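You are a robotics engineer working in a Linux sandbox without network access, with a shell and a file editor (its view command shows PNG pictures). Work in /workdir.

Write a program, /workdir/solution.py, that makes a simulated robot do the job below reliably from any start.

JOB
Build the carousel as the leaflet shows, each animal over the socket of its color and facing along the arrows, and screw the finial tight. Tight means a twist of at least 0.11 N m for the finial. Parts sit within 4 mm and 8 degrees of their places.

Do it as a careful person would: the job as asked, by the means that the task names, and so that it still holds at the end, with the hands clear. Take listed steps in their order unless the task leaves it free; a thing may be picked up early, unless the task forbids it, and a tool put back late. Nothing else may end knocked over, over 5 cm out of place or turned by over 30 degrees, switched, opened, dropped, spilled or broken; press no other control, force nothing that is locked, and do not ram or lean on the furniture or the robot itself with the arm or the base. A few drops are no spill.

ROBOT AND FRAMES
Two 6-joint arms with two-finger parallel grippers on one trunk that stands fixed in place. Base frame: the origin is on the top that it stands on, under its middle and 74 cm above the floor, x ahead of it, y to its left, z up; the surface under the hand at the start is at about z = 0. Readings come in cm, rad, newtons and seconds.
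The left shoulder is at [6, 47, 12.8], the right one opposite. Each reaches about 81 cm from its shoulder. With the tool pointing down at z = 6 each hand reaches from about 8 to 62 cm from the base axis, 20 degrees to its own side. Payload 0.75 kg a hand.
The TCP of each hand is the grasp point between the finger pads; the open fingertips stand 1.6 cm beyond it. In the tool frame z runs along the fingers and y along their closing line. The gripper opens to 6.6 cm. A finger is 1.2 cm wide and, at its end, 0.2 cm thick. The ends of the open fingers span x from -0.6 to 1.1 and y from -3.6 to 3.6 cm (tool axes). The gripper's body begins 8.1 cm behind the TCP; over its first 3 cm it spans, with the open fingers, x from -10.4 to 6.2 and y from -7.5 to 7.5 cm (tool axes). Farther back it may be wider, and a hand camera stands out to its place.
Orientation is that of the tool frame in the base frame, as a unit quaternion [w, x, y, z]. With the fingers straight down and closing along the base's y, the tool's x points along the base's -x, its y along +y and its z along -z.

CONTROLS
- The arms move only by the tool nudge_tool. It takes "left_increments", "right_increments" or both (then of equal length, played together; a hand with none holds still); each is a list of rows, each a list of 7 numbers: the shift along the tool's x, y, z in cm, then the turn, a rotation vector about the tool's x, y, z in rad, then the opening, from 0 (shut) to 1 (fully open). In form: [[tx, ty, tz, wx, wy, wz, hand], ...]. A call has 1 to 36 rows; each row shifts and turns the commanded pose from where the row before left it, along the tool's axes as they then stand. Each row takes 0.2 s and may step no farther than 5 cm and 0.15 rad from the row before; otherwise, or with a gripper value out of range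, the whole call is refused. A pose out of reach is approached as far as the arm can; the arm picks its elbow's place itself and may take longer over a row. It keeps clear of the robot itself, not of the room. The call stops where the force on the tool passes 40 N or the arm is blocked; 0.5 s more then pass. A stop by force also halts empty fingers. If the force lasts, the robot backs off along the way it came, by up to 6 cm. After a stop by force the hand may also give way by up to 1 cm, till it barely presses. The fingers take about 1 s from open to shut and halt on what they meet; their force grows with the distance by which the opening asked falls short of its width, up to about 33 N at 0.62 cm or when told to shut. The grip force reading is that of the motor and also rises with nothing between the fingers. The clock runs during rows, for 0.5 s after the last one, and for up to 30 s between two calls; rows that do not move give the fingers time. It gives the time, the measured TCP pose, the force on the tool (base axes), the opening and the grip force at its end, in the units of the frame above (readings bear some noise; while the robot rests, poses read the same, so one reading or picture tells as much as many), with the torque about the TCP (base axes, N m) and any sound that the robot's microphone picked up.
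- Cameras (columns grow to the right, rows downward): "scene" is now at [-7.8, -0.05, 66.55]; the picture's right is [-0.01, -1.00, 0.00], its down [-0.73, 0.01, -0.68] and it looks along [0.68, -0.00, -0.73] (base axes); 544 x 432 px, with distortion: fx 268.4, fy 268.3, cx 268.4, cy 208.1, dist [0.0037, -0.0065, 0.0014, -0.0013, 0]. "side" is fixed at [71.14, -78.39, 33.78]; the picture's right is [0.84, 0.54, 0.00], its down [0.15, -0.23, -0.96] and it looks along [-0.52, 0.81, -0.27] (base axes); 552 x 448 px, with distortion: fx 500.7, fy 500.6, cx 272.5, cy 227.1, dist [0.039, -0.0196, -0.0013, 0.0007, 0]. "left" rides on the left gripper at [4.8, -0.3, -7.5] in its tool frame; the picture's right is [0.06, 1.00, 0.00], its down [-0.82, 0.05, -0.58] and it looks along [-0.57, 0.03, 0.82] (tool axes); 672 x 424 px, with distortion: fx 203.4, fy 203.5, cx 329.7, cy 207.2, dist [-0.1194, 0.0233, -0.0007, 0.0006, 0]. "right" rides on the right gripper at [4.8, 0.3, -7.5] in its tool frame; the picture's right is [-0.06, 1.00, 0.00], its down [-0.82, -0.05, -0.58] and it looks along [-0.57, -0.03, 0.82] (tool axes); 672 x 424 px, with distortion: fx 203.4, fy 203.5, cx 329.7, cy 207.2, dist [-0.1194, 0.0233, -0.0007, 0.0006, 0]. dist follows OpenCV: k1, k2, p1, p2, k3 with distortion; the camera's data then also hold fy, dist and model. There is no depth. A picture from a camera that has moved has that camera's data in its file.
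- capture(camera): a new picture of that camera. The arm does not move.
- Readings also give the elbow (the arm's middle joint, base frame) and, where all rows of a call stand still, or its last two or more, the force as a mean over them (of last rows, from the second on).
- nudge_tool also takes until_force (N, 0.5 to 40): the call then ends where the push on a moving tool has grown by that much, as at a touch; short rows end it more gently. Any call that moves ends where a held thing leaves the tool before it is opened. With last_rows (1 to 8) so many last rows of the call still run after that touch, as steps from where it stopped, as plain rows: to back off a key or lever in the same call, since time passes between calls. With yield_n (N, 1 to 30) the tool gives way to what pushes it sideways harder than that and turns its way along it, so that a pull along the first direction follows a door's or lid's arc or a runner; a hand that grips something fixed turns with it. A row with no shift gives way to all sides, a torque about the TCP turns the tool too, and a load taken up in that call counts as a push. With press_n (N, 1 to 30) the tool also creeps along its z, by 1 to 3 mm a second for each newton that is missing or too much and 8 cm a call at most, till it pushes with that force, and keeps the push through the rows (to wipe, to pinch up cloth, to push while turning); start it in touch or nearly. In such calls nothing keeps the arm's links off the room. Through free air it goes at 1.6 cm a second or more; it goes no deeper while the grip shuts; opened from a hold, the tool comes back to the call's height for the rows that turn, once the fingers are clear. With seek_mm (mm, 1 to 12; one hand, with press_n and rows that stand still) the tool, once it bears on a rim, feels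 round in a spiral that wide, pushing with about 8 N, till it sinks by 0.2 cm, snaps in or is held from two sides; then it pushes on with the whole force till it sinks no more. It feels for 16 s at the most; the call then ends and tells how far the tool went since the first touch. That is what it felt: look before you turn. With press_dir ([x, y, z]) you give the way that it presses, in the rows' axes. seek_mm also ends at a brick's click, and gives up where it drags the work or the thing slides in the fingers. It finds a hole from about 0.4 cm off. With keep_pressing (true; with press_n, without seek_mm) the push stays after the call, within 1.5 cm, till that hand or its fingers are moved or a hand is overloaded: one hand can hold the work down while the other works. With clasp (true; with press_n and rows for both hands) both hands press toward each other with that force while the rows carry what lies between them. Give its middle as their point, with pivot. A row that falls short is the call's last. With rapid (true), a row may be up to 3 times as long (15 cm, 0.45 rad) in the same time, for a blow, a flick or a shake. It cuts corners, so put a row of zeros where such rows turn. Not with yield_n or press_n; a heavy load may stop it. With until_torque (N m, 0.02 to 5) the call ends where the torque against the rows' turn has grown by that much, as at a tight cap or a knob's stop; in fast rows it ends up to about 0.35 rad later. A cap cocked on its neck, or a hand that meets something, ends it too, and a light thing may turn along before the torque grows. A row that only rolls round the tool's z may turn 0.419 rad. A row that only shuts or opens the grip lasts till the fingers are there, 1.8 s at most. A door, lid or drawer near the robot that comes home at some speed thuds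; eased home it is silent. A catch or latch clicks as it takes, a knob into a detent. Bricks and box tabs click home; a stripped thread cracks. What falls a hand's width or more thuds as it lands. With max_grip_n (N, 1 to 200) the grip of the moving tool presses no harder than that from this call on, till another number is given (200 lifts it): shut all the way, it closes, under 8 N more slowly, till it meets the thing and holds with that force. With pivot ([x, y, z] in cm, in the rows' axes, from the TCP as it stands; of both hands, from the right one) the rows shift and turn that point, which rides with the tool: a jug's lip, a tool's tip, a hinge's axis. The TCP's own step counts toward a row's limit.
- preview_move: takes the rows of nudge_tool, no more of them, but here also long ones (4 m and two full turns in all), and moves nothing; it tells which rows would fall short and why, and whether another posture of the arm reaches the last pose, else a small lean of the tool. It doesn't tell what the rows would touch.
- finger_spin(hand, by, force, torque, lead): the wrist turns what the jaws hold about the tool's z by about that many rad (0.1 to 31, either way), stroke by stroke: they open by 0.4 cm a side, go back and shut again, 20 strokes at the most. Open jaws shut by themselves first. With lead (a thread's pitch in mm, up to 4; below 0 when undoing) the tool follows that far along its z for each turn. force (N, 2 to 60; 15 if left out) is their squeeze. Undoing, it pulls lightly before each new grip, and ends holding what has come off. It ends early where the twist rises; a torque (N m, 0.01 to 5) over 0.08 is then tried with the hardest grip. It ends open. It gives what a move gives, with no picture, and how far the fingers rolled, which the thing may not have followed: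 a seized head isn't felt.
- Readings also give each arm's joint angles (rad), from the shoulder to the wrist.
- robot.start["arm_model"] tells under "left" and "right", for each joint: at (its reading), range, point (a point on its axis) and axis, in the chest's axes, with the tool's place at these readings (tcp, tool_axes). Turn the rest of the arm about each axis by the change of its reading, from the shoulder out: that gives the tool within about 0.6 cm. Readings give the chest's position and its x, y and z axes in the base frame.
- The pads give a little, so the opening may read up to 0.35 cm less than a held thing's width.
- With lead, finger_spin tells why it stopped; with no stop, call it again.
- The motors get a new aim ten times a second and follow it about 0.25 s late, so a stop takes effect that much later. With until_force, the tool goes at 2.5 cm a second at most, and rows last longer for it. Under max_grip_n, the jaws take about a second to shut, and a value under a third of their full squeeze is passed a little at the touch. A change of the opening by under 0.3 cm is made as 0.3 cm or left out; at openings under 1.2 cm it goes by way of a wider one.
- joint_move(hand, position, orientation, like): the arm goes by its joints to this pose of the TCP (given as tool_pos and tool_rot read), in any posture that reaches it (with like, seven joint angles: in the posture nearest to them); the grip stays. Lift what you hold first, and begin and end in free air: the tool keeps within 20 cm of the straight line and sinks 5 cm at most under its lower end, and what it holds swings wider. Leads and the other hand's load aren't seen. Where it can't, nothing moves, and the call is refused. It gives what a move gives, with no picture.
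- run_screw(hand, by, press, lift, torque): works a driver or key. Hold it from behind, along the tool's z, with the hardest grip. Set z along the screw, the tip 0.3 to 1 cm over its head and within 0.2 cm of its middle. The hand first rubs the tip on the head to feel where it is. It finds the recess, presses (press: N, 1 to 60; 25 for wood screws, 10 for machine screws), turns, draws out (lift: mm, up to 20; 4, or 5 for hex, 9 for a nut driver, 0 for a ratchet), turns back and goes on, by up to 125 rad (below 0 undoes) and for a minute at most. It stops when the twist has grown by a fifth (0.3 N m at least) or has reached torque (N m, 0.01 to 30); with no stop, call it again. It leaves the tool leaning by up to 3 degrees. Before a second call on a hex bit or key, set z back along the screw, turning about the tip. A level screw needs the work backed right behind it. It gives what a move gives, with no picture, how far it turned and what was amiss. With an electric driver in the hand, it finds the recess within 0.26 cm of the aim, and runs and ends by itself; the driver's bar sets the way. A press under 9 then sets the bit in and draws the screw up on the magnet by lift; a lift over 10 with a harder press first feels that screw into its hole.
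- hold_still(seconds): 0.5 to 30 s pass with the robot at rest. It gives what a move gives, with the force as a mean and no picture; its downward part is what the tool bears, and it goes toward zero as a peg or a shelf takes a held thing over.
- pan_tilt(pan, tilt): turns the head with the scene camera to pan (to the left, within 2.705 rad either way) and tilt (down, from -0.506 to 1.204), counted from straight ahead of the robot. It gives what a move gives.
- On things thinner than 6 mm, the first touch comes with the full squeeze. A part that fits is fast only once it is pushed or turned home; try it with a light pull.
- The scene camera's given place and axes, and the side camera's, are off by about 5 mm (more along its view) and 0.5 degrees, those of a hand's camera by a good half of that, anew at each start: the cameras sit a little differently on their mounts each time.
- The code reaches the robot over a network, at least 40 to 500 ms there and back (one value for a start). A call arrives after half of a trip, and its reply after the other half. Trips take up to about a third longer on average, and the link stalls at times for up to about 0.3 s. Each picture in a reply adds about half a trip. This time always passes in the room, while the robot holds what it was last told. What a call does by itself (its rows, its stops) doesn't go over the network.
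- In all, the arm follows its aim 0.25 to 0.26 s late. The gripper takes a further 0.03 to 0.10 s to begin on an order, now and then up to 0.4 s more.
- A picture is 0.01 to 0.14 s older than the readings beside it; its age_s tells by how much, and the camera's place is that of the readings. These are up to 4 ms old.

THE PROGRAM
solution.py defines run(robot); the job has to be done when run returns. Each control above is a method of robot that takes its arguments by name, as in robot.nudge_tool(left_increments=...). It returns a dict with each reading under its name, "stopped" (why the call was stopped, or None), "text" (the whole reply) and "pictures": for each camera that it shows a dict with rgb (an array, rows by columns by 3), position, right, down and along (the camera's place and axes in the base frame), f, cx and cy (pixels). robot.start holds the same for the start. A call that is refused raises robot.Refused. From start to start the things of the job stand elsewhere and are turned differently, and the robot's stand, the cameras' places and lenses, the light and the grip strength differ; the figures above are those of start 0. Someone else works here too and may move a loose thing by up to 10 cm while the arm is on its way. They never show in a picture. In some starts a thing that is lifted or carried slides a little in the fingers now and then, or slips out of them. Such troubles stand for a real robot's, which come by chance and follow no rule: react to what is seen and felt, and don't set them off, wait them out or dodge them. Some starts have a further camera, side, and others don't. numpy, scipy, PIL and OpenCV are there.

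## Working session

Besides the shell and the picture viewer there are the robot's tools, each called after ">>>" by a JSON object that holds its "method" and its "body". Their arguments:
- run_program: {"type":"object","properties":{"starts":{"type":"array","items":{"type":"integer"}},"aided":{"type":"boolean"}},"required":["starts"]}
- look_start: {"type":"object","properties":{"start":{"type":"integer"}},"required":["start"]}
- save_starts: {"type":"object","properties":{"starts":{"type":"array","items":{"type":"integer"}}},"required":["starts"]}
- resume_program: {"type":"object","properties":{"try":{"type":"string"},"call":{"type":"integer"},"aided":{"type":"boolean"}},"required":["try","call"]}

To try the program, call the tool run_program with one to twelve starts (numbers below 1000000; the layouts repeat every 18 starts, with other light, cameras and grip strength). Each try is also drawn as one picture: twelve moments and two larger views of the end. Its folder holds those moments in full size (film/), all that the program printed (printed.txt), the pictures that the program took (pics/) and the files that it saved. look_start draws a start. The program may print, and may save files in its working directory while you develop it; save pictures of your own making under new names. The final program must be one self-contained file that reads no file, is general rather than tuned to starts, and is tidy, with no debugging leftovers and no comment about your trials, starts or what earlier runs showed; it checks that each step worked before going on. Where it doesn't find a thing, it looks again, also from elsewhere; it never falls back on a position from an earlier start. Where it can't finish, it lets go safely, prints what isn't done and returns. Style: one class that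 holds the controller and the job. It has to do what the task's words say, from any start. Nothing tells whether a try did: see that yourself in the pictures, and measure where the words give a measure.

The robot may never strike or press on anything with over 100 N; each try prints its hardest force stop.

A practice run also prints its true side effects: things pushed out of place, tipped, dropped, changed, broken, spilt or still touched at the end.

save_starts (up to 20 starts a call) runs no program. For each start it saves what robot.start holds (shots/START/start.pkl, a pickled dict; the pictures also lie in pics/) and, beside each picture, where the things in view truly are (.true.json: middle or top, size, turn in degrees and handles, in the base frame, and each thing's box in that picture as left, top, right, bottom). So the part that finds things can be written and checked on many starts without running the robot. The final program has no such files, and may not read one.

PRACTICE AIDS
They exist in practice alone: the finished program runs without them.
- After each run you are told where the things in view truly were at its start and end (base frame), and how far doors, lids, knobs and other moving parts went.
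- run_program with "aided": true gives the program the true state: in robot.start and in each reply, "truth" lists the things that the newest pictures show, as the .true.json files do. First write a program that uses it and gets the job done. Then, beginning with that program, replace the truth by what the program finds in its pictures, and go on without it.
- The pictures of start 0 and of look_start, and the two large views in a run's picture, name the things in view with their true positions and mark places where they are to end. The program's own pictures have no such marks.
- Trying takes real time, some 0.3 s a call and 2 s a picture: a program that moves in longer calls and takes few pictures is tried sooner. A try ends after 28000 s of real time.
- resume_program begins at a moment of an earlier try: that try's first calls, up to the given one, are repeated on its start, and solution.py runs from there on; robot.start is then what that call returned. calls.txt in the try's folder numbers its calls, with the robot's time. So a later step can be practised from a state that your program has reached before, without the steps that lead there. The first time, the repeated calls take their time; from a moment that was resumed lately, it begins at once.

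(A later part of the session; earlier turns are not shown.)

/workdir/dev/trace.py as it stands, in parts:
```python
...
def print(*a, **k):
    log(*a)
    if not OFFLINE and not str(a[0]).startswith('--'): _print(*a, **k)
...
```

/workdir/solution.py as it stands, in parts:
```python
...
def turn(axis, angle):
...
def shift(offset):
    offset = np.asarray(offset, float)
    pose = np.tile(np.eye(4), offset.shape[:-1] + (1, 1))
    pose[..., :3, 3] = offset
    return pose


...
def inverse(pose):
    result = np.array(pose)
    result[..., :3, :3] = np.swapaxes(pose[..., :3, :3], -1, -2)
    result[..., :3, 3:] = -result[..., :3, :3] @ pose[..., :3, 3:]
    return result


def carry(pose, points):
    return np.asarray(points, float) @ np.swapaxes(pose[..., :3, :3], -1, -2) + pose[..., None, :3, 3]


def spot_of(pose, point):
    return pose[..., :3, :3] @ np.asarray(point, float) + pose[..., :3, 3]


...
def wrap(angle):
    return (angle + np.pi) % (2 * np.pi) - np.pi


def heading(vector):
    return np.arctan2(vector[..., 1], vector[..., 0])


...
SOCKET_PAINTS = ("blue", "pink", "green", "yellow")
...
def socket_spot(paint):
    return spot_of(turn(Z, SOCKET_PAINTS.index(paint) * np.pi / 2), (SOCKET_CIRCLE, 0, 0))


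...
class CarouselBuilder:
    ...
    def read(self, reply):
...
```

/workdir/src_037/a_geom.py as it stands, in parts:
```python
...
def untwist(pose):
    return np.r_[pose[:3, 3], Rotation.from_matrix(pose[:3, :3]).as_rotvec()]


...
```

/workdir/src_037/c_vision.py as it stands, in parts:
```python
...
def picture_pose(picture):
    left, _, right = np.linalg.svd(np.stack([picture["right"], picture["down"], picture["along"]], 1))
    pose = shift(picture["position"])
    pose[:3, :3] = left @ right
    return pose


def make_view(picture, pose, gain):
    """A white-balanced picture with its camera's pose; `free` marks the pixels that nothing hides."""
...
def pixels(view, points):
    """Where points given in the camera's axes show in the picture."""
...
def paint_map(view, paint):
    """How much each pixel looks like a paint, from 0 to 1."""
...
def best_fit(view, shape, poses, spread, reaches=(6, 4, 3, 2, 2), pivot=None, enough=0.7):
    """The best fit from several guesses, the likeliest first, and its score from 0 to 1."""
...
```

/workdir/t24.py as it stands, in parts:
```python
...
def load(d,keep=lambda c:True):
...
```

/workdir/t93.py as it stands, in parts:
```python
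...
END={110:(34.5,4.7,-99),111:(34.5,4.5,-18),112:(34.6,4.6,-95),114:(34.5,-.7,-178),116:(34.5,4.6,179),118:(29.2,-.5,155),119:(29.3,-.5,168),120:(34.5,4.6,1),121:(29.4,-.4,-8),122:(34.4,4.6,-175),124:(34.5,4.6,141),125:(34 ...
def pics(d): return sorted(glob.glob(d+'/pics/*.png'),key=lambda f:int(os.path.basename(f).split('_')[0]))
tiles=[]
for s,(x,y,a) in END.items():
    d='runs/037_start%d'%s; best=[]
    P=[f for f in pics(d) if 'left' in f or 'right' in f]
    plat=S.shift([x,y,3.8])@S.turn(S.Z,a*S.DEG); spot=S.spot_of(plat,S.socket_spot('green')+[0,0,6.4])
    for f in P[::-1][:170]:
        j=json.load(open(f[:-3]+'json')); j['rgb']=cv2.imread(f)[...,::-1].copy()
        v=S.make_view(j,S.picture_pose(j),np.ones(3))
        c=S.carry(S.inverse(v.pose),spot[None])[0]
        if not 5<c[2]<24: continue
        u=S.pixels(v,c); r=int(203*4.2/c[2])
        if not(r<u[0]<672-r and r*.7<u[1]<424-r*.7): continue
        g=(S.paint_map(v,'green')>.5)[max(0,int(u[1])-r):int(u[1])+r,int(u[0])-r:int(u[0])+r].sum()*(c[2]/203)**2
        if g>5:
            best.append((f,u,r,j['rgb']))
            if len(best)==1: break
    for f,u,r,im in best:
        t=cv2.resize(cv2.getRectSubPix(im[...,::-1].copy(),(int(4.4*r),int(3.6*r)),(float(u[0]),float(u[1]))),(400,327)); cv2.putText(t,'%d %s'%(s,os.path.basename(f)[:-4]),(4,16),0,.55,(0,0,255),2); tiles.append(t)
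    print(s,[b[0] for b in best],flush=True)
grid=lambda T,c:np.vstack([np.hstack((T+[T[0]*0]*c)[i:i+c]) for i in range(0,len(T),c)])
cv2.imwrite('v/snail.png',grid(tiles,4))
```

View /workdir/v/snail.png

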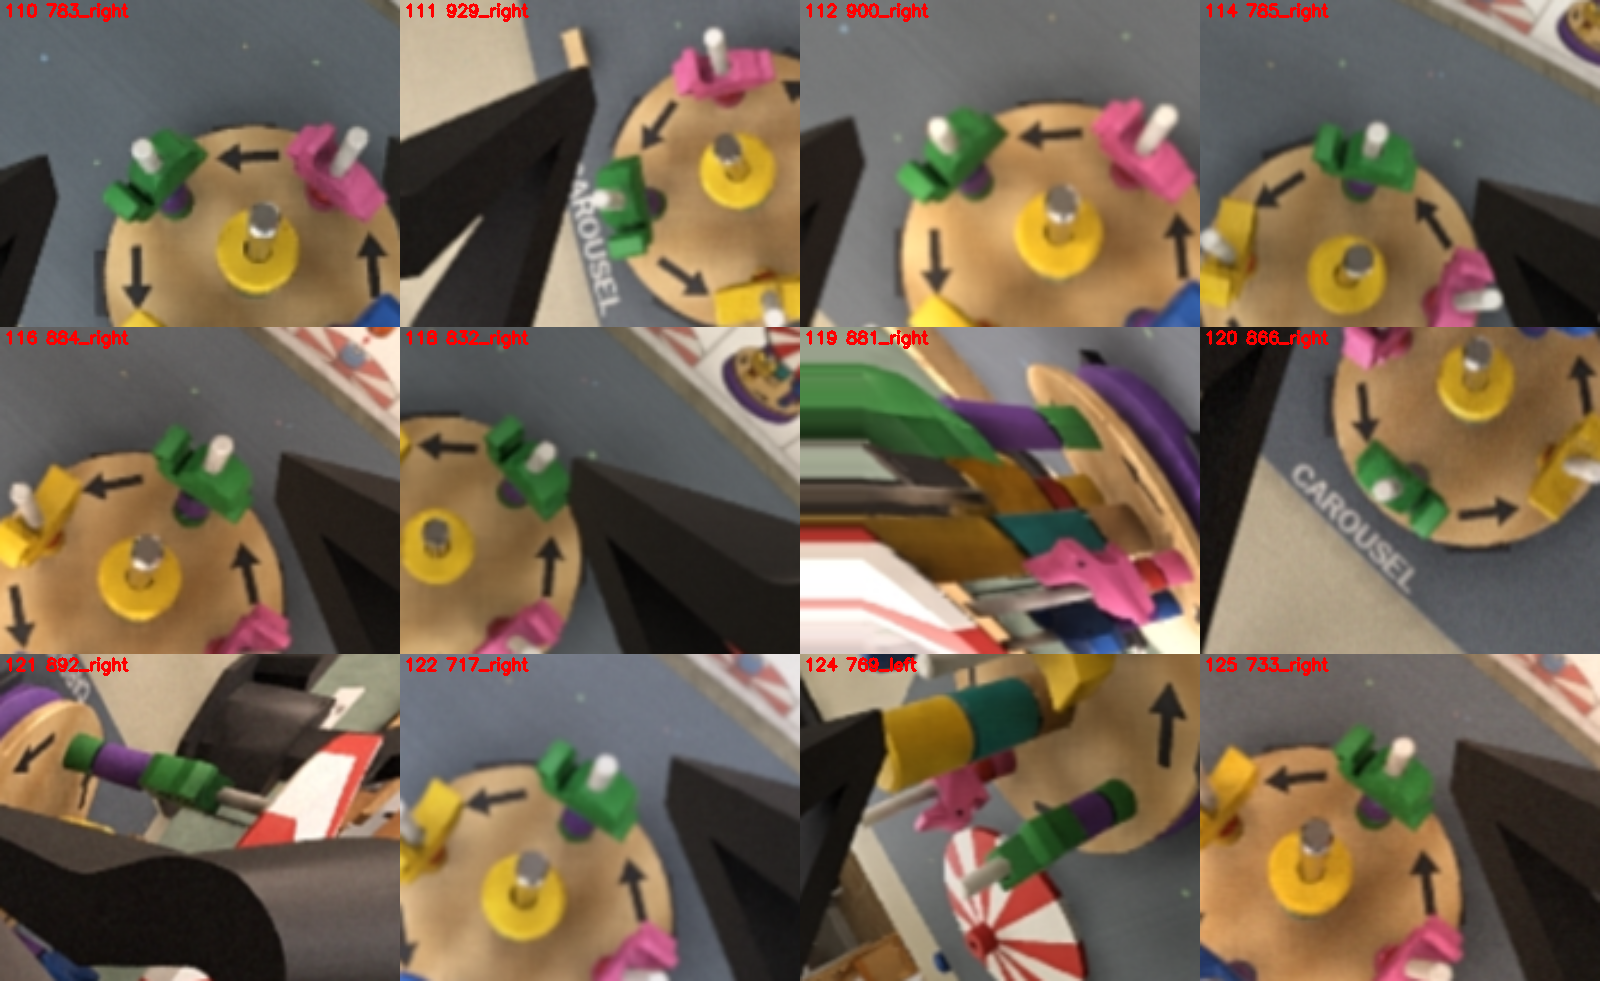

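```bash
cd /workdir && grep -n "def fit_pose" -A8 src/c_vision.py | head -24; grep -n "def best_fit" -A10 src/c_vision.py; grep -n "def station" -A24 src/f_plan.py | head -40; cat > t94.py <<'E'
import sys,glob,json,os,cv2,numpy as np
import solution as S
from t93 import END,pics
E
sed -i 's/^tiles=\[\]$/tiles=[]\nif __name__!="__main__": END_=END; END={}/' t93.py; python3 - <<'E'
s=open('/workdir/t93.py').read()
head=s[:s.index('tiles=[]')]
open('/workdir/t94.py','w').write(head+'''
tiles=[]
for s,(x,y,a) in END.items():
    d='runs/037_start%d'%s; out=[]
    P=[f for f in pics(d) if 'left' in f or 'right' in f]
    plat=S.shift([x,y,3.8])@S.turn(S.Z,a*S.DEG); spot=S.spot_of(plat,S.socket_spot('green')+[0,0,6.4])
    for f in P[::-1][:170]:
        j=json.load(open(f[:-3]+'json'))
        if j['position'][2]<20: continue
        j['rgb']=cv2.imread(f)[...,::-1].copy(); v=S.make_view(j,S.picture_pose(j),np.ones(3))
        c=S.carry(S.inverse(v.pose),spot[None])[0]
        if not 5<c[2]<24: continue
        u=S.pixels(v,c); r=int(203*4.2/c[2])
        if not(r<u[0]<672-r and r*.7<u[1]<424-r*.7): continue
        if (S.paint_map(v,'green')>.5)[max(0,int(u[1])-r):int(u[1])+r,int(u[0])-r:int(u[0])+r].sum()*(c[2]/203)**2<5: continue
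        # all four animals, each fitted freely; the platform's turn follows from where they stand
        fits={}
        for sh,p,z in((S.SNAIL,'green',5.0),(S.WHALE,'blue',5.0),(S.RABBIT,'pink',3.4),(S.DUCK,'yellow',3.4)):
            k=S.SOCKET_PAINTS.index(p); seat=plat@S.shift(S.socket_spot(p)+[0,0,z])@S.turn(S.Z,(k+1)*np.pi/2)
            G=np.array([S.shift([dx,dy,0])@seat@S.turn(S.Z,t) for dx in(-1,0,1) for dy in(-1,0,1) for t in(-.15,.15)])
            fits[p]=S.best_fit(v,sh,G,[.5,.5,.15,.02,.02,.3],enough=.9)
        g,b=fits['green'][0],fits['blue'][0]
        if min(fits['green'][1],fits['blue'][1])<.5: continue
        out.append((os.path.basename(f),round(float(S.wrap(S.heading(g[:3,0])-S.heading(g[:3,3]-b[:3,3])-np.pi/2)/S.DEG),1),'dz to whale',round(float(g[2,3]-b[2,3]),2),round(float(fits['green'][1]),2)))
        if len(out)==1:
            t=cv2.resize(cv2.getRectSubPix(j['rgb'][...,::-1].copy(),(int(4.4*r),int(3.6*r)),(float(u[0]),float(u[1]))),(400,327)); cv2.putText(t,'%d'%s,(4,16),0,.55,(0,0,255),2)
            if s in(119,121,124): tiles.append(t)
        if len(out)==2: break
    print(s,out,flush=True)
cv2.imwrite('v/snail2.png',np.hstack(tiles))
''')
E
timeout 500 python3 t94.py
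```

```text
244:def fit_pose(views, shape, pose, spread, reaches=(6, 4, 3, 2, 2), pivot=None):
245-    """Refines a shape's pose; `spread` holds shifts along, then turns about the axes of `pivot`."""
246-    pivot = shift(spot_of(pose, shape.middle)) if pivot is None else pivot
247-    eyes, local = [inverse(view.pose) @ pivot for view in views], inverse(pivot) @ pose
248-
249-    def place(step):
250-        moved = twist(step) @ local
251-        return [eye @ moved for eye in eyes]
252-
257:def best_fit(view, shape, poses, spread, reaches=(6, 4, 3, 2, 2), pivot=None, enough=0.7):
258-    """The best fit from several guesses, the likeliest first, and its score from 0 to 1."""
259-    best = (poses[0], 0.0)
260-    for k, pose in enumerate(poses):
261-        pose, share = fit_pose([view], shape, pose, spread, reaches, pivot)
262-        score = share * min(1.0, 1.15 * coverage(view, shape, pose)[1])
263-        if score > best[1] + 0.08 * (k > 0):
264-            best = (pose, score)
265-        if best[1] > enough:
266-            break
267-    return best
3:    def station(self, shape, socket):
4-        """Where a part belongs: its seats with their costs, and the point at which it first meets its rod or socket."""
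5-        below = [thing for thing in self.things if thing.seated and thing.socket == socket]
6-        if socket is None:
7-            seat, mouth = shift((BASE_TOP + sum(thing.shape.height for thing in below)) * UP), MAST_TOP * UP
8-        else:
9-            foot = self.seated(PLATFORM).pose @ turn(Z, SOCKET_PAINTS.index(socket) * np.pi / 2) @ shift([SOCKET_CIRCLE, 0, 0])
10-            rise = SOCKET_FLOOR if shape is POLE else SOCKET_TOP + sum(t.shape.height for t in below if t.shape is not POLE)
11-            seat = foot @ shift(rise * UP) @ turn(Z, np.pi / 2)
12-            mouth = spot_of(foot, (SOCKET_TOP if shape is POLE else SOCKET_FLOOR + POLE.height) * UP)
13-        yaws = np.arange(24 if shape.rounded else 1) * 15 * DEG
14-        costs = 2 * np.sin(2 * yaws) ** 2 * (shape is PLATFORM)
15-        return SimpleNamespace(shape=shape, socket=socket, seats=seat @ turn(Z, yaws), costs=costs, mouth=mouth,
16-                               depth=mouth[2] - seat[2, 3])
17-
18-    def seated(self, shape, socket=None):
19-        return next(thing for thing in self.things if thing.seated and thing.shape is shape and thing.socket == socket)
20-
21-    def stretch(self, arm, tools, rise):
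22-        """Joint angles for tool poses, and what it costs to work there and `rise` higher so near the arm's limits."""
23-        joints, room = self.solve(arm, tools)
24-        above, higher = self.solve(arm, shift(rise * UP) @ tools)
25-        room = np.minimum(room, higher)
26-        usable = (room > 0) & (np.abs(above - joints).max(-1) < 0.3 + 0.07 * rise)
27-        return joints, np.where(usable, 2 * np.exp(-np.maximum(room, 0) / 0.1) + STRAINED * (room < 0.04), np.inf)
110 []
111 []
112 []
114 []
116 []
118 []
119 [('832_right.png', -1.2, 'dz to whale', -0.07, 0.69)]
120 []
121 []
122 []
124 []
125 []
```

```bash
cd /workdir && python3 - <<'E'
s=open('/workdir/t93.py').read()
head=s[:s.index('tiles=[]')]
open('/workdir/t94.py','w').write(head+'''
tiles=[]
for s,(x,y,a) in END.items():
    d='runs/037_start%d'%s; out=[]; n=0
    P=[f for f in pics(d) if 'left' in f or 'right' in f]
    plat=S.shift([x,y,3.8])@S.turn(S.Z,a*S.DEG); spot=S.spot_of(plat,S.socket_spot('green')+[0,0,6.4])
    for f in P[::-1][:170]:
        j=json.load(open(f[:-3]+'json'))
        if j['position'][2]<20: continue
        j['rgb']=cv2.imread(f)[...,::-1].copy(); v=S.make_view(j,S.picture_pose(j),np.ones(3))
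        c=S.carry(S.inverse(v.pose),spot[None])[0]
        if not 5<c[2]<24: continue
        u=S.pixels(v,c); r=int(203*4.2/c[2])
        if not(r<u[0]<672-r and r*.7<u[1]<424-r*.7): continue
        if (S.paint_map(v,'green')>.5)[max(0,int(u[1])-r):int(u[1])+r,int(u[0])-r:int(u[0])+r].sum()*(c[2]/203)**2<5: continue
        n+=1
        fits={}
        for sh,p,z in((S.SNAIL,'green',5.0),(S.WHALE,'blue',5.0),(S.RABBIT,'pink',3.4),(S.DUCK,'yellow',3.4)):
            k=S.SOCKET_PAINTS.index(p); seat=plat@S.shift(S.socket_spot(p)+[0,0,z])@S.turn(S.Z,(k+1)*np.pi/2)
            G=np.array([S.shift([dx,dy,0])@seat for dx in(0,-1,1,-2,2) for dy in(0,-1,1,-2,2)])
            fits[p]=S.best_fit(v,sh,G,[.5,.5,.05,.02,.02,.3],(8,5,3,2,2),enough=.75)
        g=fits['green'][0]; rel=[]
        for p,k in(('blue',2),('pink',1),('yellow',-1)):
            if fits[p][1]>.45: rel.append((p,round(float(S.wrap(S.heading(g[:3,0])-S.heading(fits[p][0][:3,0])-k*np.pi/2)/S.DEG),1)))
        out.append((os.path.basename(f),'score',round(float(fits['green'][1]),2),'vs true platform',round(float(S.wrap(S.heading(g[:3,0])-(a+270)*S.DEG)/S.DEG),1),rel))
        if n==1 and s in(119,121,124):
            t=cv2.resize(cv2.getRectSubPix(j['rgb'][...,::-1].copy(),(int(4.4*r),int(3.6*r)),(float(u[0]),float(u[1]))),(400,327)); cv2.putText(t,'%d'%s,(4,16),0,.55,(0,0,255),2); tiles.append(t)
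        if n==2: break
    print(s,out,flush=True)
cv2.imwrite('v/snail2.png',np.hstack(tiles))
''')
E
timeout 500 python3 t94.py
```

```text
110 [('783_right.png', 'score', 0.44, 'vs true platform', 9.6, [('blue', 0.6), ('pink', -1.8), ('yellow', -0.1)]), ('779_left.png', 'score', 0.47, 'vs true platform', 10.1, [])]
111 [('929_right.png', 'score', 0.32, 'vs true platform', 12.4, [('yellow', 0.3)]), ('925_left.png', 'score', 0.46, 'vs true platform', 13.1, [('blue', -2.1), ('pink', -0.6), ('yellow', -1.4)])]
112 [('900_right.png', 'score', 0.35, 'vs true platform', 6.5, [('blue', -0.3), ('pink', -2.1), ('yellow', 1.4)]), ('896_left.png', 'score', 0.53, 'vs true platform', 7.1, [('blue', -0.5)])]
114 [('785_right.png', 'score', 0.46, 'vs true platform', 13.6, [('blue', -1.7), ('yellow', 1.7)]), ('781_left.png', 'score', 0.33, 'vs true platform', 13.6, [])]
116 [('884_right.png', 'score', 0.47, 'vs true platform', 9.3, [('blue', 0.2), ('yellow', 1.4)]), ('880_left.png', 'score', 0.39, 'vs true platform', 12.8, [('blue', 4.2), ('yellow', 2.3)])]
118 [('832_right.png', 'score', 0.23, 'vs true platform', 12.9, [('pink', -3.5), ('yellow', 0.8)]), ('829_right.png', 'score', 0.35, 'vs true platform', 12.2, [])]
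119 [('835_right.png', 'score', 0.44, 'vs true platform', 9.8, [('blue', -3.3), ('yellow', -4.1)]), ('832_right.png', 'score', 0.69, 'vs true platform', 10.8, [('blue', -1.1), ('pink', 0.1)])]
120 [('866_right.png', 'score', 0.4, 'vs true platform', 0.4, [('blue', -2.0), ('pink', -5.1), ('yellow', -4.0)]), ('862_left.png', 'score', 0.54, 'vs true platform', -3.1, [('pink', -8.0)])]
121 [('807_left.png', 'score', 0.25, 'vs true platform', 16.3, [('blue', 3.2)]), ('805_left.png', 'score', 0.33, 'vs true platform', 4.5, [])]
122 [('717_right.png', 'score', 0.42, 'vs true platform', 4.5, [('blue', -1.5), ('pink', 0.5), ('yellow', 0.5)]), ('713_left.png', 'score', 0.33, 'vs true platform', 5.8, [('blue', -0.4), ('pink', 1.9), ('yellow', 2.1)])]
124 [('769_left.png', 'score', 0.12, 'vs true platform', 30.4, []), ('767_left.png', 'score', 0.15, 'vs true platform', 8.3, [])]
125 [('733_right.png', 'score', 0.41, 'vs true platform', 15.3, [('yellow', 1.7)]), ('727_left.png', 'score', 0.01, 'vs true platform', 1.1, [('blue', -15.1), ('pink', -15.7)])]
```

View /workdir/v/snail2.png

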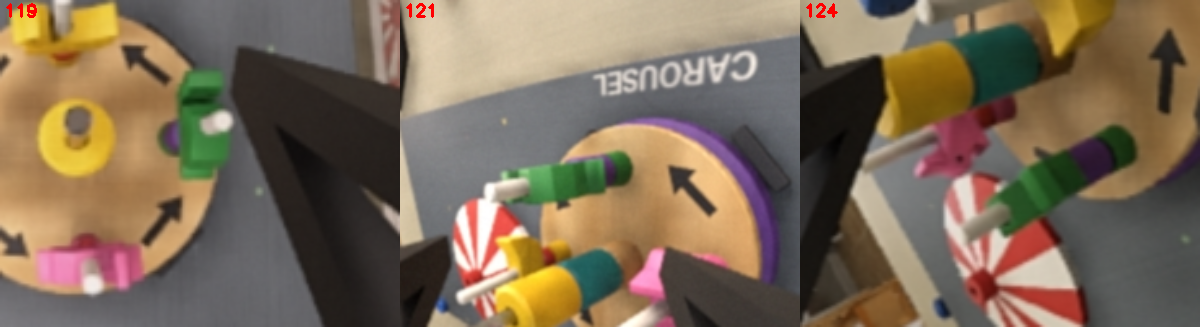

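```bash
cd /workdir && python3 - <<'E'
s=open('/workdir/t93.py').read()
head=s[:s.index('tiles=[]')]
open('/workdir/t95.py','w').write(head+'''
tiles=[]
for s in (120,121,124):
    x,y,a=END[s]
    d='runs/037_start%d'%s; n=0
    P=[f for f in pics(d) if 'left' in f or 'right' in f]
    plat=S.shift([x,y,3.8])@S.turn(S.Z,(a+8)*S.DEG); spot=S.spot_of(plat,S.socket_spot('green')+[0,0,6.4])
    for f in P[::-1][:170]:
        j=json.load(open(f[:-3]+'json'))
        if j['position'][2]<18: continue
        j['rgb']=cv2.imread(f)[...,::-1].copy(); v=S.make_view(j,S.picture_pose(j),np.ones(3))
        c=S.carry(S.inverse(v.pose),spot[None])[0]
        if not 5<c[2]<26: continue
        u=S.pixels(v,c); r=int(203*4.2/c[2])
        if not(r<u[0]<672-r and r*.7<u[1]<424-r*.7): continue
        if (S.paint_map(v,'green')>.5)[max(0,int(u[1])-r):int(u[1])+r,int(u[0])-r:int(u[0])+r].sum()*(c[2]/203)**2<3: continue
        n+=1
        G=np.array([S.shift([dx,dy,0])@plat@S.turn(S.Z,t) for t in(0,-.14) for dx in(0,-1,1) for dy in(0,-1,1)])
        p,ps=S.best_fit(v,S.PLATFORM,G,[1,1,.7,.05,.05,.15],(14,8,5,3,2,2),enough=.9)
        seat=p@S.shift(S.socket_spot('green')+[0,0,5])@S.turn(S.Z,3*np.pi/2)
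        g,gs=S.best_fit(v,S.SNAIL,np.array([seat@S.turn(S.Z,t) for t in(0,-.2,.2)]),[.3,.3,.3,.02,.02,.3],(8,5,3,2,2),enough=.9)
        e=S.untwist(S.inverse(seat)@g)
        print(s,os.path.basename(f),'scores %.2f %.2f'%(ps,gs),'shift',np.round(e[:3],2),'turn',np.round(e[3:]/S.DEG,1),flush=True)
        t=cv2.resize(cv2.getRectSubPix(j['rgb'][...,::-1].copy(),(int(4.4*r),int(3.6*r)),(float(u[0]),float(u[1]))),(300,245)); cv2.putText(t,'%d %s'%(s,os.path.basename(f)),(4,16),0,.55,(0,0,255),2); tiles.append(t)
        if n==5: break
grid=lambda T,c:np.vstack([np.hstack((T+[T[0]*0]*c)[i:i+c]) for i in range(0,len(T),c)])
cv2.imwrite('v/snail2.png',grid(tiles,5))
''')
E
timeout 500 python3 t95.py
```

```text
120 866_right.png scores 0.30 0.11 shift [ 0.2  -0.12 -0.07] turn [ -0.3   0.3 -12.7]
120 862_left.png scores 0.29 0.60 shift [-0.22  0.26 -0.05] turn [ 0.2  0.3 -3. ]
120 860_left.png scores 0.28 0.48 shift [-0.18  0.2  -0.03] turn [ 1.   0.1 -2.4]
120 858_left.png scores 0.19 0.04 shift [ 0.01  0.06 -0.11] turn [0.1 0.  0.6]
120 856_left.png scores 0.25 0.23 shift [-0.06 -0.15 -0.18] turn [-0.1  0.1 -3. ]
121 821_right.png scores 0.28 0.15 shift [ 0.21  0.06 -0.09] turn [0.5 0.1 4. ]
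121 807_left.png scores 0.22 0.48 shift [0.13 0.17 0.  ] turn [ 0.6 -0.   0.5]
121 805_left.png scores 0.33 0.50 shift [0.01 0.14 0.08] turn [-0.4  0.1 -1.4]
121 789_right.png scores 0.05 0.04 shift [ 0.32  0.23 -0.25] turn [ 0.1 -0.2  0.9]
121 787_right.png scores 0.03 0.10 shift [-0.16  0.05 -0.05] turn [-0.1  0.5  3.9]
124 773_right.png scores 0.26 0.12 shift [ 0.23 -0.08  0.07] turn [-1.7 -1.8 22. ]
124 769_left.png scores 0.17 0.36 shift [-0.26 -0.36  0.48] turn [ 0.4 -0.3 -1.3]
124 767_left.png scores 0.18 0.06 shift [ 0.17 -0.19 -0.12] turn [ -1.7   1.1 -16. ]
124 763_left.png scores 0.31 0.04 shift [-0.08 -0.15 -0.03] turn [-0.1  0.2  1.1]
124 759_left.png scores 0.26 0.04 shift [ 0.66 -0.11  0.2 ] turn [-0.5 -0.  14.3]
```

View /workdir/v/snail2.png

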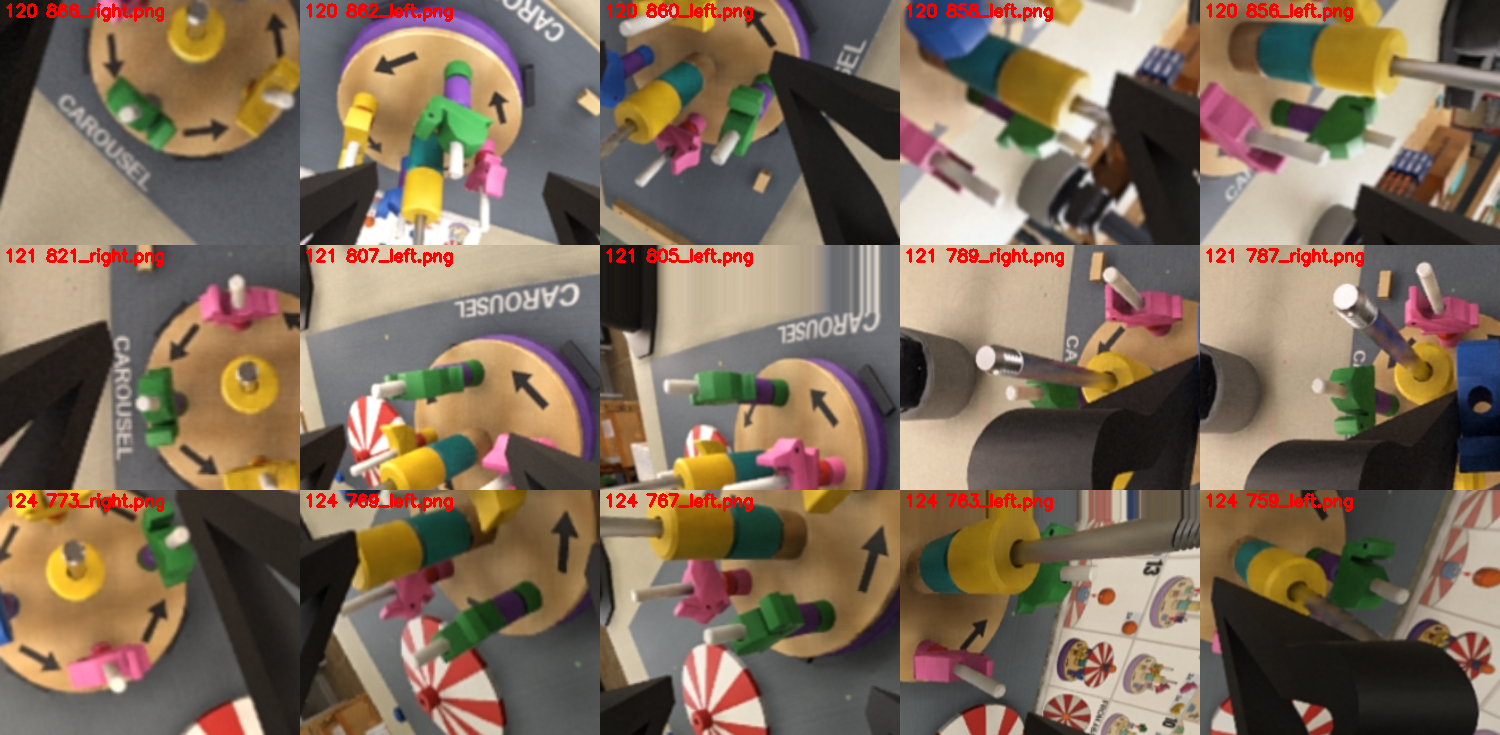

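```bash
cd /workdir && cat src/d_motion.py
```

```text
# ---------------------------------------------------------------- the builder

PLAY = np.array([0.0035, 0.013, 0.008, 0.006, 0.006, 0.006])
SAG = np.array([0, 0.005, 0.01, 0, 0, 0])
PARKED = np.array([0.0, -0.75, 2.15, 0.0, 1.3, 0.0])
PEDESTAL = ((12, -12.8, -10.5), (10.6, -10.5, -6), (12, -6, 3))  # radii and heights that a hand keeps from a shoulder
# heights at which the tool may cross the table, each with the radius to which the wrist is drawn in
LEVELS = ((0, 60), (10, 60), (16, 60), (24, 60), (29, 60), (24, 36), (34, 40), (40, 26))
REGRASP = 5.0  # what it costs to set a part down on the way
STRAINED = 8.0  # what it costs to work at the very limits of an arm
FINIAL_FACETS = (43, 88, 118)  # leans, in degrees, at which the finial stays put
# target on the board (y toward the arm's side), azimuth from the arm's own (toward its side), tilt, roll
CALIBRATION_VIEWS = (((4, 33), 0, 5, 0), ((4, 28), 0, 25, 80), ((0, 0), 0, 15, 0), ((0, 0), 0, 35, 90),
                     ((0, 0), 25, 40, 180), ((0, 0), -25, 40, 180), ((0, 0), 0, 30, -90), ((-6, 14), 0, 0, -40))
STEPS = ((WASHER, None), (PLATFORM, None), (TEAL_DRUM, None), (YELLOW_DRUM, None),
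         *((POLE, socket) for socket in SOCKET_PAINTS),
         (SHORT_BEAD, "yellow"), (SHORT_BEAD, "pink"), (LONG_BEAD, "green"), (LONG_BEAD, "blue"),
         (RABBIT, "pink"), (DUCK, "yellow"), (SNAIL, "green"), (WHALE, "blue"), (CANOPY, None), (RING, None), (FINIAL, None))
# how a part may have slid between the pads: along the tool's x and z, and about its y
SLIPS = ((0, 0, 0), (0, 0, 0.15), (0, 0, -0.15), (0.35, 0.35, 0), (-0.35, 0.35, 0),
         *((0, 0, angle * side) for angle in (0.35, 0.6, 0.85, 1.15) for side in (1, -1)))
SEARCH_SPOTS = [(x, y * side, 2.0) for side in (1, -1) for x, y in ((-8, 8), (9, 9), (8, 30), (-16, 28))]
DECK_SPOTS = shift(carry(turn(Z, np.pi / 4), lathe([(4.8, 4.6)], sides=4)))  # where a part that has fallen on the platform is sought
LOOKING_HEIGHT = 8.0  # keeps a searching hand above whatever may lie on the table unnoticed
FIRST_TURN = 42 * DEG  # enough for the finial to catch the thread
TWIST = 0.14  # N m at which the finial counts as tight, with a margin over the 0.11 asked for
NEARBY = np.r_[np.zeros((1, 3)), lathe([(0.1, 0)], sides=6)]
AROUND = np.stack(np.meshgrid(*[np.linspace(-0.6, 0.6, 31)] * 2, [0.0]), -1)[:, :, 0]  # where a mouth may lie from its sighting
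DABS = (5, 6, 7, 7)  # how often a held part is dabbed at its mouth after each sighting
EMPTY = 0.25  # shut fingers that read less than this hold nothing
MOVES = 20  # how many moves one step may take


class Setback(Exception):
    """A step went wrong in a way that a fresh look and another try may mend."""


class CarouselBuilder:
    """Holds the arms' controller, what is known of the scene, and the job."""

    def __init__(self, robot):
        self.robot = robot
        self.arms = [SimpleNamespace(name=name, side=side, shoulder=shift([6, 47 * side, 12.8]), base=None,
                                     offsets=np.zeros(6), mount=CAMERA_MOUNT[name], gain=np.ones(3), opening=WIDEST,
                                     sag=SAG, mast=MAST_TOP * UP, load=None, parked=False, adrift=True)
                     for name, side in (("left", 1), ("right", -1))]
        self.read(robot.start)
        for arm in self.arms:
            arm.base, arm.command = arm.shoulder, arm.reading
        self.fixtures, self.things = [], []
        self.head_gain, self.to_world = np.ones(3), np.eye(4)
        self.shunned = []  # tool poses in which taking a part has failed
        self.tight = False

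    # ---- moving the arms

    def read(self, reply):
        for arm in self.arms:
            w, x, y, z = reply[arm.name + "_tool_rot"]
            pose = shift(reply[arm.name + "_tool_pos"])
            pose[:3, :3] = Rotation.from_quat([x, y, z, w]).as_matrix()
            arm.reading = backward(inverse(arm.shoulder) @ pose)
            arm.joints = arm.reading + arm.offsets
            arm.width, arm.force, arm.posture = (reply[f"{arm.name}_{key}"] for key in ("width", "force", "joint angles"))
        return reply

    @staticmethod
    def tool(arm, joints=None):
        return arm.base @ forward(arm.joints if joints is None else joints)

    @staticmethod
    def solve(arm, poses):
        """Joint angles for tool poses, and how far each stays within the arm's limits (below 0: outside)."""
        local = inverse(arm.base) @ poses
        joints = backward(local)
        joints[..., 5] = wrap(joints[..., 5] - arm.offsets[5]) + arm.offsets[5]
        read = joints - arm.offsets
        room = np.minimum(read - LOWEST, HIGHEST - read).min(-1)
        room = np.minimum(room, (read[..., 2] - UPPER_BEND - 0.2) / 2)
        return joints, np.minimum(room, (WRIST_REACH - length(spot_of(local, -HAND * UP))) / 10)

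    def drive(self, arm, commands, speed, **options):
        """Sends joint commands as rows of tool steps, at most `speed` cm each."""
        corners = np.vstack([arm.command, commands])
        marks = np.linspace(0, len(corners) - 1, 40 * len(corners))
        dense = np.stack([np.interp(marks, np.arange(len(corners)), column) for column in corners.T], 1)
        poses = forward(dense)
        turns = np.arccos(np.clip((np.einsum("nij,nij->n", poses[1:, :3, :3], poses[:-1, :3, :3]) - 1) / 2, -1, 1))
        effort = np.max([length(np.diff(poses[:, :3, 3], axis=0)) / speed, turns / min(0.14, 0.07 * speed),
                         np.abs(np.diff(dense, axis=0)).max(1) / 0.16], 0)
        effort = np.r_[0, np.cumsum(effort + 1e-9)]
        marks = np.linspace(0, effort[-1], int(effort[-1]) + 2)
        waypoints = np.stack([np.interp(marks, effort, column) for column in dense.T], 1)
        self.play(arm, waypoints[1:], **options)

    def play(self, arm, commands, **options):
        """Sends joint commands, one a row."""
        arm.parked = False
        for first in range(0, len(commands), 36):
            poses = forward(np.vstack([arm.command, commands[first:first + 36]]))
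            rows = [[*map(float, untwist(step)), float(arm.opening / WIDEST)] for step in inverse(poses[:-1]) @ poses[1:]]
            reply = self.read(self.robot.nudge_tool(**{arm.name + "_increments": rows}, **options))
            arm.command = commands[first + len(rows) - 1]
            if reply["stopped"] or "out of reach" in reply["text"] or np.abs(wrap(arm.reading - arm.command)).max() > 0.2:
                arm.command, arm.adrift = arm.reading, True
                raise Setback(f"the {arm.name} arm stopped: {reply['stopped'] or 'short of its goal'}")

    def anchor(self, arm):
        """Gives the arm an absolute aim where it stands, so that its command is known exactly."""
        joints = np.clip(arm.reading - arm.sag, LOWEST, HIGHEST)
        pose = arm.shoulder @ forward(joints)
        x, y, z, w = Rotation.from_matrix(pose[:3, :3]).as_quat().tolist()
        with suppress(self.robot.Refused):
            reply = self.read(self.robot.joint_move(hand=arm.name, position=pose[:3, 3].tolist(), orientation=[w, x, y, z],
                                                    like=list(map(float, arm.posture))))
            arm.command, arm.adrift = joints, bool(reply["stopped"])

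    def glide(self, arm, path, speed=1.0, free=True, **options):
        """Follows joint angles, leading each joint by its play; in free air, also learns how the joints sag."""
        if arm.adrift:
            self.anchor(arm)
        reached, command, ways, commands = arm.joints, arm.command, np.zeros(6), []
        for goal in np.atleast_2d(path):
            moving = np.abs(goal - reached) > 0.0012
            ways = np.where(moving, np.sign(goal - reached), ways)
            command = np.where(moving, goal - arm.offsets - arm.sag + ways * PLAY, command)
            reached = np.where(moving, goal, reached)
            commands.append(np.clip(command, LOWEST, HIGHEST))
        self.drive(arm, commands, speed, **options)
        if free:
            sag = np.clip(arm.reading - arm.command + ways * PLAY, -0.06, 0.06)
            arm.sag = np.where(ways != 0, sag, arm.sag)

    def line(self, arm, goal, start=None, joints=None):
        """Joint angles along the tool's straight way to a pose."""
        start = self.tool(arm) if start is None else start
        step = untwist(inverse(start) @ goal)
        count = int(length(step[:3]) / 1.5 + length(step[3:]) / 0.1) + 1
        path = self.solve(arm, np.array([start @ twist(step * k / count) for k in range(1, count + 1)]))[0]
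        path[:, 5] = np.unwrap(np.r_[(arm.joints if joints is None else joints)[5], path[:, 5]])[1:]
        return path

    def slide(self, arm, goal, speed=1.0, tolerance=None):
        """Moves straight to a pose; with a tolerance, corrects until the tool is read there."""
        self.glide(arm, self.line(arm, goal), speed)
        for _ in range(4 if tolerance else 0):
            start = self.tool(arm)[:3, 3]
            miss = length(goal[:3, 3] - start)
            landed = arm.force[2] > 13 and start[2] > goal[2, 3] + 0.1
            if landed and miss > 0.55:
                raise Setback(f"the {arm.name} hand has come down on something")
            if landed or miss < tolerance:
                break
            self.glide(arm, self.line(arm, goal)[-1])
            if miss > max(0.6, 4 * length(self.tool(arm)[:3, 3] - start)):
                raise Setback(f"something is in the way of the {arm.name} hand")

    def rise(self, arm, height):
        """Lifts the tool straight up, as far as the arm reaches."""
        goals = shift(np.outer(np.linspace(height, 0.5, 8), UP)) @ self.tool(arm)
        reached = self.solve(arm, goals)[1] > 0
        if reached.any():
            self.slide(arm, goals[reached.argmax()], speed=1.5)

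    def grip(self, arm, opening, **options):
        arm.opening = float(np.clip(opening, 0, WIDEST))
        self.play(arm, np.tile(arm.command, (2, 1)), **options)

    # ---- keeping clear

    def solids(self, without=None, floors=True):
        result = self.fixtures + FLOORS * floors
        for thing in self.things:
            if thing is without:
                continue
            if thing.seated and thing.shape is CANOPY:
                result.append(solid(lathe([(CANOPY.radius, 0), (CANOPY.radius, thing.pose[2, 3])]), True))
            if thing.sure or thing.shape.rounded:
                result += [solid(piece, thing.shape.rounded, thing.pose) for piece in thing.shape.bounds]
            else:
                result.append(solid(lathe([(3, 0), (3, 4)]), True, thing.pose))
        return result

    def clearance(self, arm, joints, balls, solids):
        return self.gaps(arm, joints, balls, solids).min(-1)

    def gaps(self, arm, joints, balls, solids, horizon=9.0):
        """How far the forearm, and balls that ride with the tool, stay from the solids."""
        poses = self.tool(arm, joints)
        elbow = spot_of(arm.base @ turn(Z, joints[..., 0]) @ turn(Y, joints[..., 1]), UPPER_ARM)
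        wrist = spot_of(poses, -HAND * UP)
        forearm = wrist[..., None, :] + np.linspace(0.1, 0.7, 6)[:, None] * (elbow - wrist)[..., None, :]
        points = np.concatenate([carry(poses, balls[:, :3]), forearm], -2)
        return distance(solids, points, horizon) - np.r_[balls[:, 3], np.full(6, 4.0)]

    def bulk(self, arm):
        """Balls that cover the gripper and what it holds."""
        if arm.load is None:
            return hand_balls(max(arm.opening, arm.width))
        shape = arm.load.shape
        points = np.concatenate([shape.middle + (shape.corners[::2] - shape.middle) * scale for scale in (1, 0.66, 0.33)])
        return np.vstack([hand_balls(arm.width), np.c_[carry(arm.hold, points), np.full(len(points), 0.1)]])

    def raised(self, arm, joints, rise, radius):
        """Joint angles that lift the tool and draw the wrist in, turning the tool as little as can be."""
        now, height = unbend(joints)
        height = min(height + rise, 50)
        inward = now - min(now, radius, np.sqrt((WRIST_REACH - 1) ** 2 - height ** 2))
        step = spot_of(turn(Z, joints[0]), (-inward, 0, height - unbend(joints)[1]))
        result = joints + wrap(backward(shift(step) @ forward(joints)) - joints)
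        return np.clip(result, LOWEST + arm.offsets + 0.03, HIGHEST + arm.offsets - 0.03)

    def travel(self, arm, goal, margin=2.0, opening=None):
        """Gets the other arm out of the way and goes to joint angles; a new opening is taken once there is room for it."""
        for other in self.arms:
            if other is not arm and not other.parked:
                self.park(other)
        if opening and self.clearance(arm, arm.joints, hand_balls(opening), self.solids()) > 0.4:
            arm.opening = opening
        self.cross(arm, goal, margin)
        if opening and arm.opening != opening:
            self.grip(arm, opening)

    def cross(self, arm, goal, margin):
        """Goes to joint angles by the lowest way that keeps a margin from everything.

        Toward either end, the margin shrinks for just those solids that are close to that end.
        """
        if arm.load is None and np.abs(arm.sag - SAG).max() > 0.025:
            arm.sag, arm.adrift = SAG, True
        balls, ends, groups = self.bulk(arm), np.array([arm.joints, goal]), [[]]
        for body in self.solids(arm.load):
            if self.clearance(arm, ends, balls, [body]).min() < margin + 0.25:
                groups.append([body])
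            else:
                groups[0].append(body)
        gaps, tips = np.array([self.clearance(arm, ends, balls, group) for group in groups]), self.tool(arm, ends)[:, :3, 3]
        climbs = [[[self.raised(arm, end, max(0, level - tip[2]) * share, radius if share == 1 else WRIST_REACH)
                    for share in (0.25, 0.5, 0.75, 1) if level] for level, radius in LEVELS] for end, tip in zip(ends, tips)]
        least, way = np.inf, None
        for up, down in sorted(product(range(len(LEVELS)), repeat=2), key=lambda pair: (pair[0] != pair[1], sum(pair))):
            corners = [ends[0], *climbs[0][up], *climbs[1][down][::-1], goal]
            path = np.concatenate([np.linspace(a, b, int(np.abs(b - a) @ [40, 40, 35, 12, 14, 8]) + 2)[1:]
                                   for a, b in zip(corners, corners[1:])])
            away = length(self.tool(arm, path)[:, None, :3, 3] - tips)
            needed = np.minimum(margin, (gaps[:, None] - 0.25 + 0.12 * away).min(2))
            room = np.array([self.clearance(arm, path, balls, group) for group in groups])
            risk = np.sum(np.maximum(0, needed - room) * np.exp(-2 * room))
            if risk < least and np.all(room.min(1) > np.minimum(0.3, gaps.min(1)) - 0.3):
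                least, way = risk, path
            if least < 0.01:
                break
        if way is None:
            raise Setback(f"the {arm.name} arm has no clear way")
        self.glide(arm, way, speed=3.0 if arm.load else 4.0)

    def park(self, arm):
        self.cross(arm, PARKED, 3.0)
        arm.parked = True

    # ---- calibration

    def look(self, arm):
        picture = self.robot.capture(camera=arm.name)["pictures"][arm.name]
        reading = backward(inverse(arm.shoulder) @ picture_pose(picture) @ inverse(CAMERA_MOUNT[arm.name]))
        arm.view = self.hand_view(arm, picture, reading, arm.width)
        return arm.view

    def hand_view(self, arm, picture, reading, width):
        tool = self.tool(arm, reading + arm.offsets)
        view = make_view(picture, tool @ arm.mount, arm.gain)
        view.tool, view.reading = tool, reading
        fingers, dark = silhouette(view, finger_pieces(width), tool), (view.hsv[..., 2] < 0.3) & (view.hsv[..., 1] < 0.5)
        view.free = ~widen(~widen(~fingers, 3) | widen(fingers, 6) & dark, 2)
        return view

    def viewpoint(self, arm, target, attitude, span, angle=14 * DEG):
        """Tool poses that show a target just beyond the fingertips, `span` from the camera."""
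        ahead = arm.mount[:3, 3] + span * np.array([-np.sin(angle), 0, np.cos(angle)])
        return shift(target) @ attitude @ shift(-ahead)

    def bearing(self, arm, spot):
        return heading(np.asarray(spot)[..., :2] - arm.base[:2, 3])

    def find_board(self):
        """Finds the work board with the head camera and makes it the world's frame."""
        for pan, tilt in ((0, 1.0), (0, 0.8), (0.4, 0.9), (-0.4, 0.9)):
            self.robot.pan_tilt(pan=pan, tilt=tilt)
            picture = self.robot.capture(camera="scene")["pictures"]["scene"]
            view = make_view(picture, picture_pose(picture), np.ones(3))
            for blob in find_blobs(view, "purple", 600)[:3]:
                guess = shift(np.r_[ground(view, [centroid(blob)], 2.2)[0, :2], 0])
                self.head_gain = self.balance([view], guess)
                view = make_view(picture, view.pose, self.head_gain)
                step, share = align([(view, BOARD), (view, BASE)],
                                    lambda x: [inverse(view.pose @ twist(x[3:])) @ guess @ twist([*x[:2], 0, 0, 0, x[2]])] * 2,
                                    [3, 3, 0.2] + [0.4] * 3 + [0.006] * 3, (16, 10, 6, 4, 3, 2))
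                if share > 0.5:
                    return guess @ twist([*step[:2], 0, 0, 0, step[2]])
        raise Setback("the work board is not in view")

    @staticmethod
    def balance(views, board):
        """Color gains that give the board its own color."""
        samples = np.concatenate([view.picture["rgb"][silhouette(view, BOARD.pieces, board) & view.free][::7] for view in views])
        samples = samples[(np.ptp(samples, axis=1) < 0.4 * samples.max(1)) & (samples.max(1) < 185)]
        return BOARD_COLOR * 255 / np.median(samples, 0)

    def calibrate(self, arm):
        """Finds the joints' offsets and the camera's true mount from pictures of the board."""
        views = []
        for (x, y), azimuth, tilt, roll in CALIBRATION_VIEWS:
            target = (x, y * arm.side, 2.6)
            attitude = aim(self.bearing(arm, target) + azimuth * DEG * arm.side, (tilt + np.arange(0, 25, 4)) * DEG, roll * DEG)
            joints, room = self.solve(arm, self.viewpoint(arm, target, attitude, np.array(36 if y == 0 else 28)))
            usable = (room > 0.05) & (self.clearance(arm, joints, self.bulk(arm), self.solids()) > 4)
            if usable.any():
                self.travel(arm, joints[usable.argmax()], margin=4.5)
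                views.append(self.look(arm))
        arm.gain = self.balance(views, np.eye(4))
        views = [self.hand_view(arm, view.picture, view.reading, arm.width) for view in views]
        readings, base = np.array([view.reading for view in views]), arm.base
        spread = np.r_[[0.04] * 6, 0.8, 0.8, 0.25, [0.002] * 3, [0.3] * 3, [0.006] * 3]

        def cameras(x):
            return base @ twist(x[6:12]) @ forward(readings + x[:6]) @ CAMERA_MOUNT[arm.name] @ twist(x[12:])

        values = np.zeros(len(spread))
        for _ in range(3):
            marks = {}
            for k, (view, camera) in enumerate(zip(views, cameras(values))):
                view.pose = camera
                expected, blobs = silhouette(view, BASE.pieces, np.eye(4)) & view.free, find_blobs(view, "purple", 2500)
                if blobs and 0.6 < blobs[0].sum() / max(1, expected.sum()) < 1.6:
                    marks[k] = project(view, [BASE.middle])[0] + centroid(blobs[0]) - centroid(expected)
            if len(marks) < 3:
                raise Setback(f"the {arm.name} camera does not show the base")
            values = least_squares(lambda x: np.r_[x / spread, np.concatenate(
                [pixels(views[k], spot_of(inverse(cameras(x)[k]), BASE.middle)) - mark for k, mark in marks.items()]) / 3],
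                values, loss="soft_l1").x
        values, share = align([(view, shape) for view in views for shape in (BOARD, BASE)],
                              lambda x: np.repeat(inverse(cameras(x)), 2, 0), spread, (14, 9, 6, 4, 3, 2, 2), values)
        if share < 0.45:
            raise Setback(f"the {arm.name} camera's pictures do not fit the board")
        arm.offsets, arm.base = values[:6], base @ twist(values[6:12])
        arm.mount, arm.joints = CAMERA_MOUNT[arm.name] @ twist(values[12:]), arm.reading + values[:6]
        return share

    def prepare(self):
        """Clears the view, finds the board and calibrates both arms."""
        for arm in self.arms:
            lifted = self.solve(arm, shift([-3, 0, 32 - self.tool(arm)[2, 3]]) @ self.tool(arm))[0]
            lifted = np.minimum(lifted, HIGHEST - 0.1)
            self.glide(arm, [lifted, np.r_[0, lifted[1:]], PARKED], speed=4)
            arm.parked = True
        self.things = []
        self.to_world = to_world = inverse(self.find_board())
        self.fixtures = FIXTURES + [solid(lathe([(6, 0), (6, 7)]), True, to_world),
                                    solid(block((-8, -3, 0), (3, 3, 70)), False, to_world)]
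        for arm in self.arms:
            arm.base = to_world @ arm.shoulder
            self.fixtures += [solid(lathe([(radius, low), (radius, high)]), True, arm.base) for radius, low, high in PEDESTAL]
        for spot in RACK_SPOTS:
            self.note(POLE, shift(spot), True)
        self.note(WASHER, shift(WASHER_SPOT), True)
        for arm in self.arms:
            self.calibrate(arm)
```

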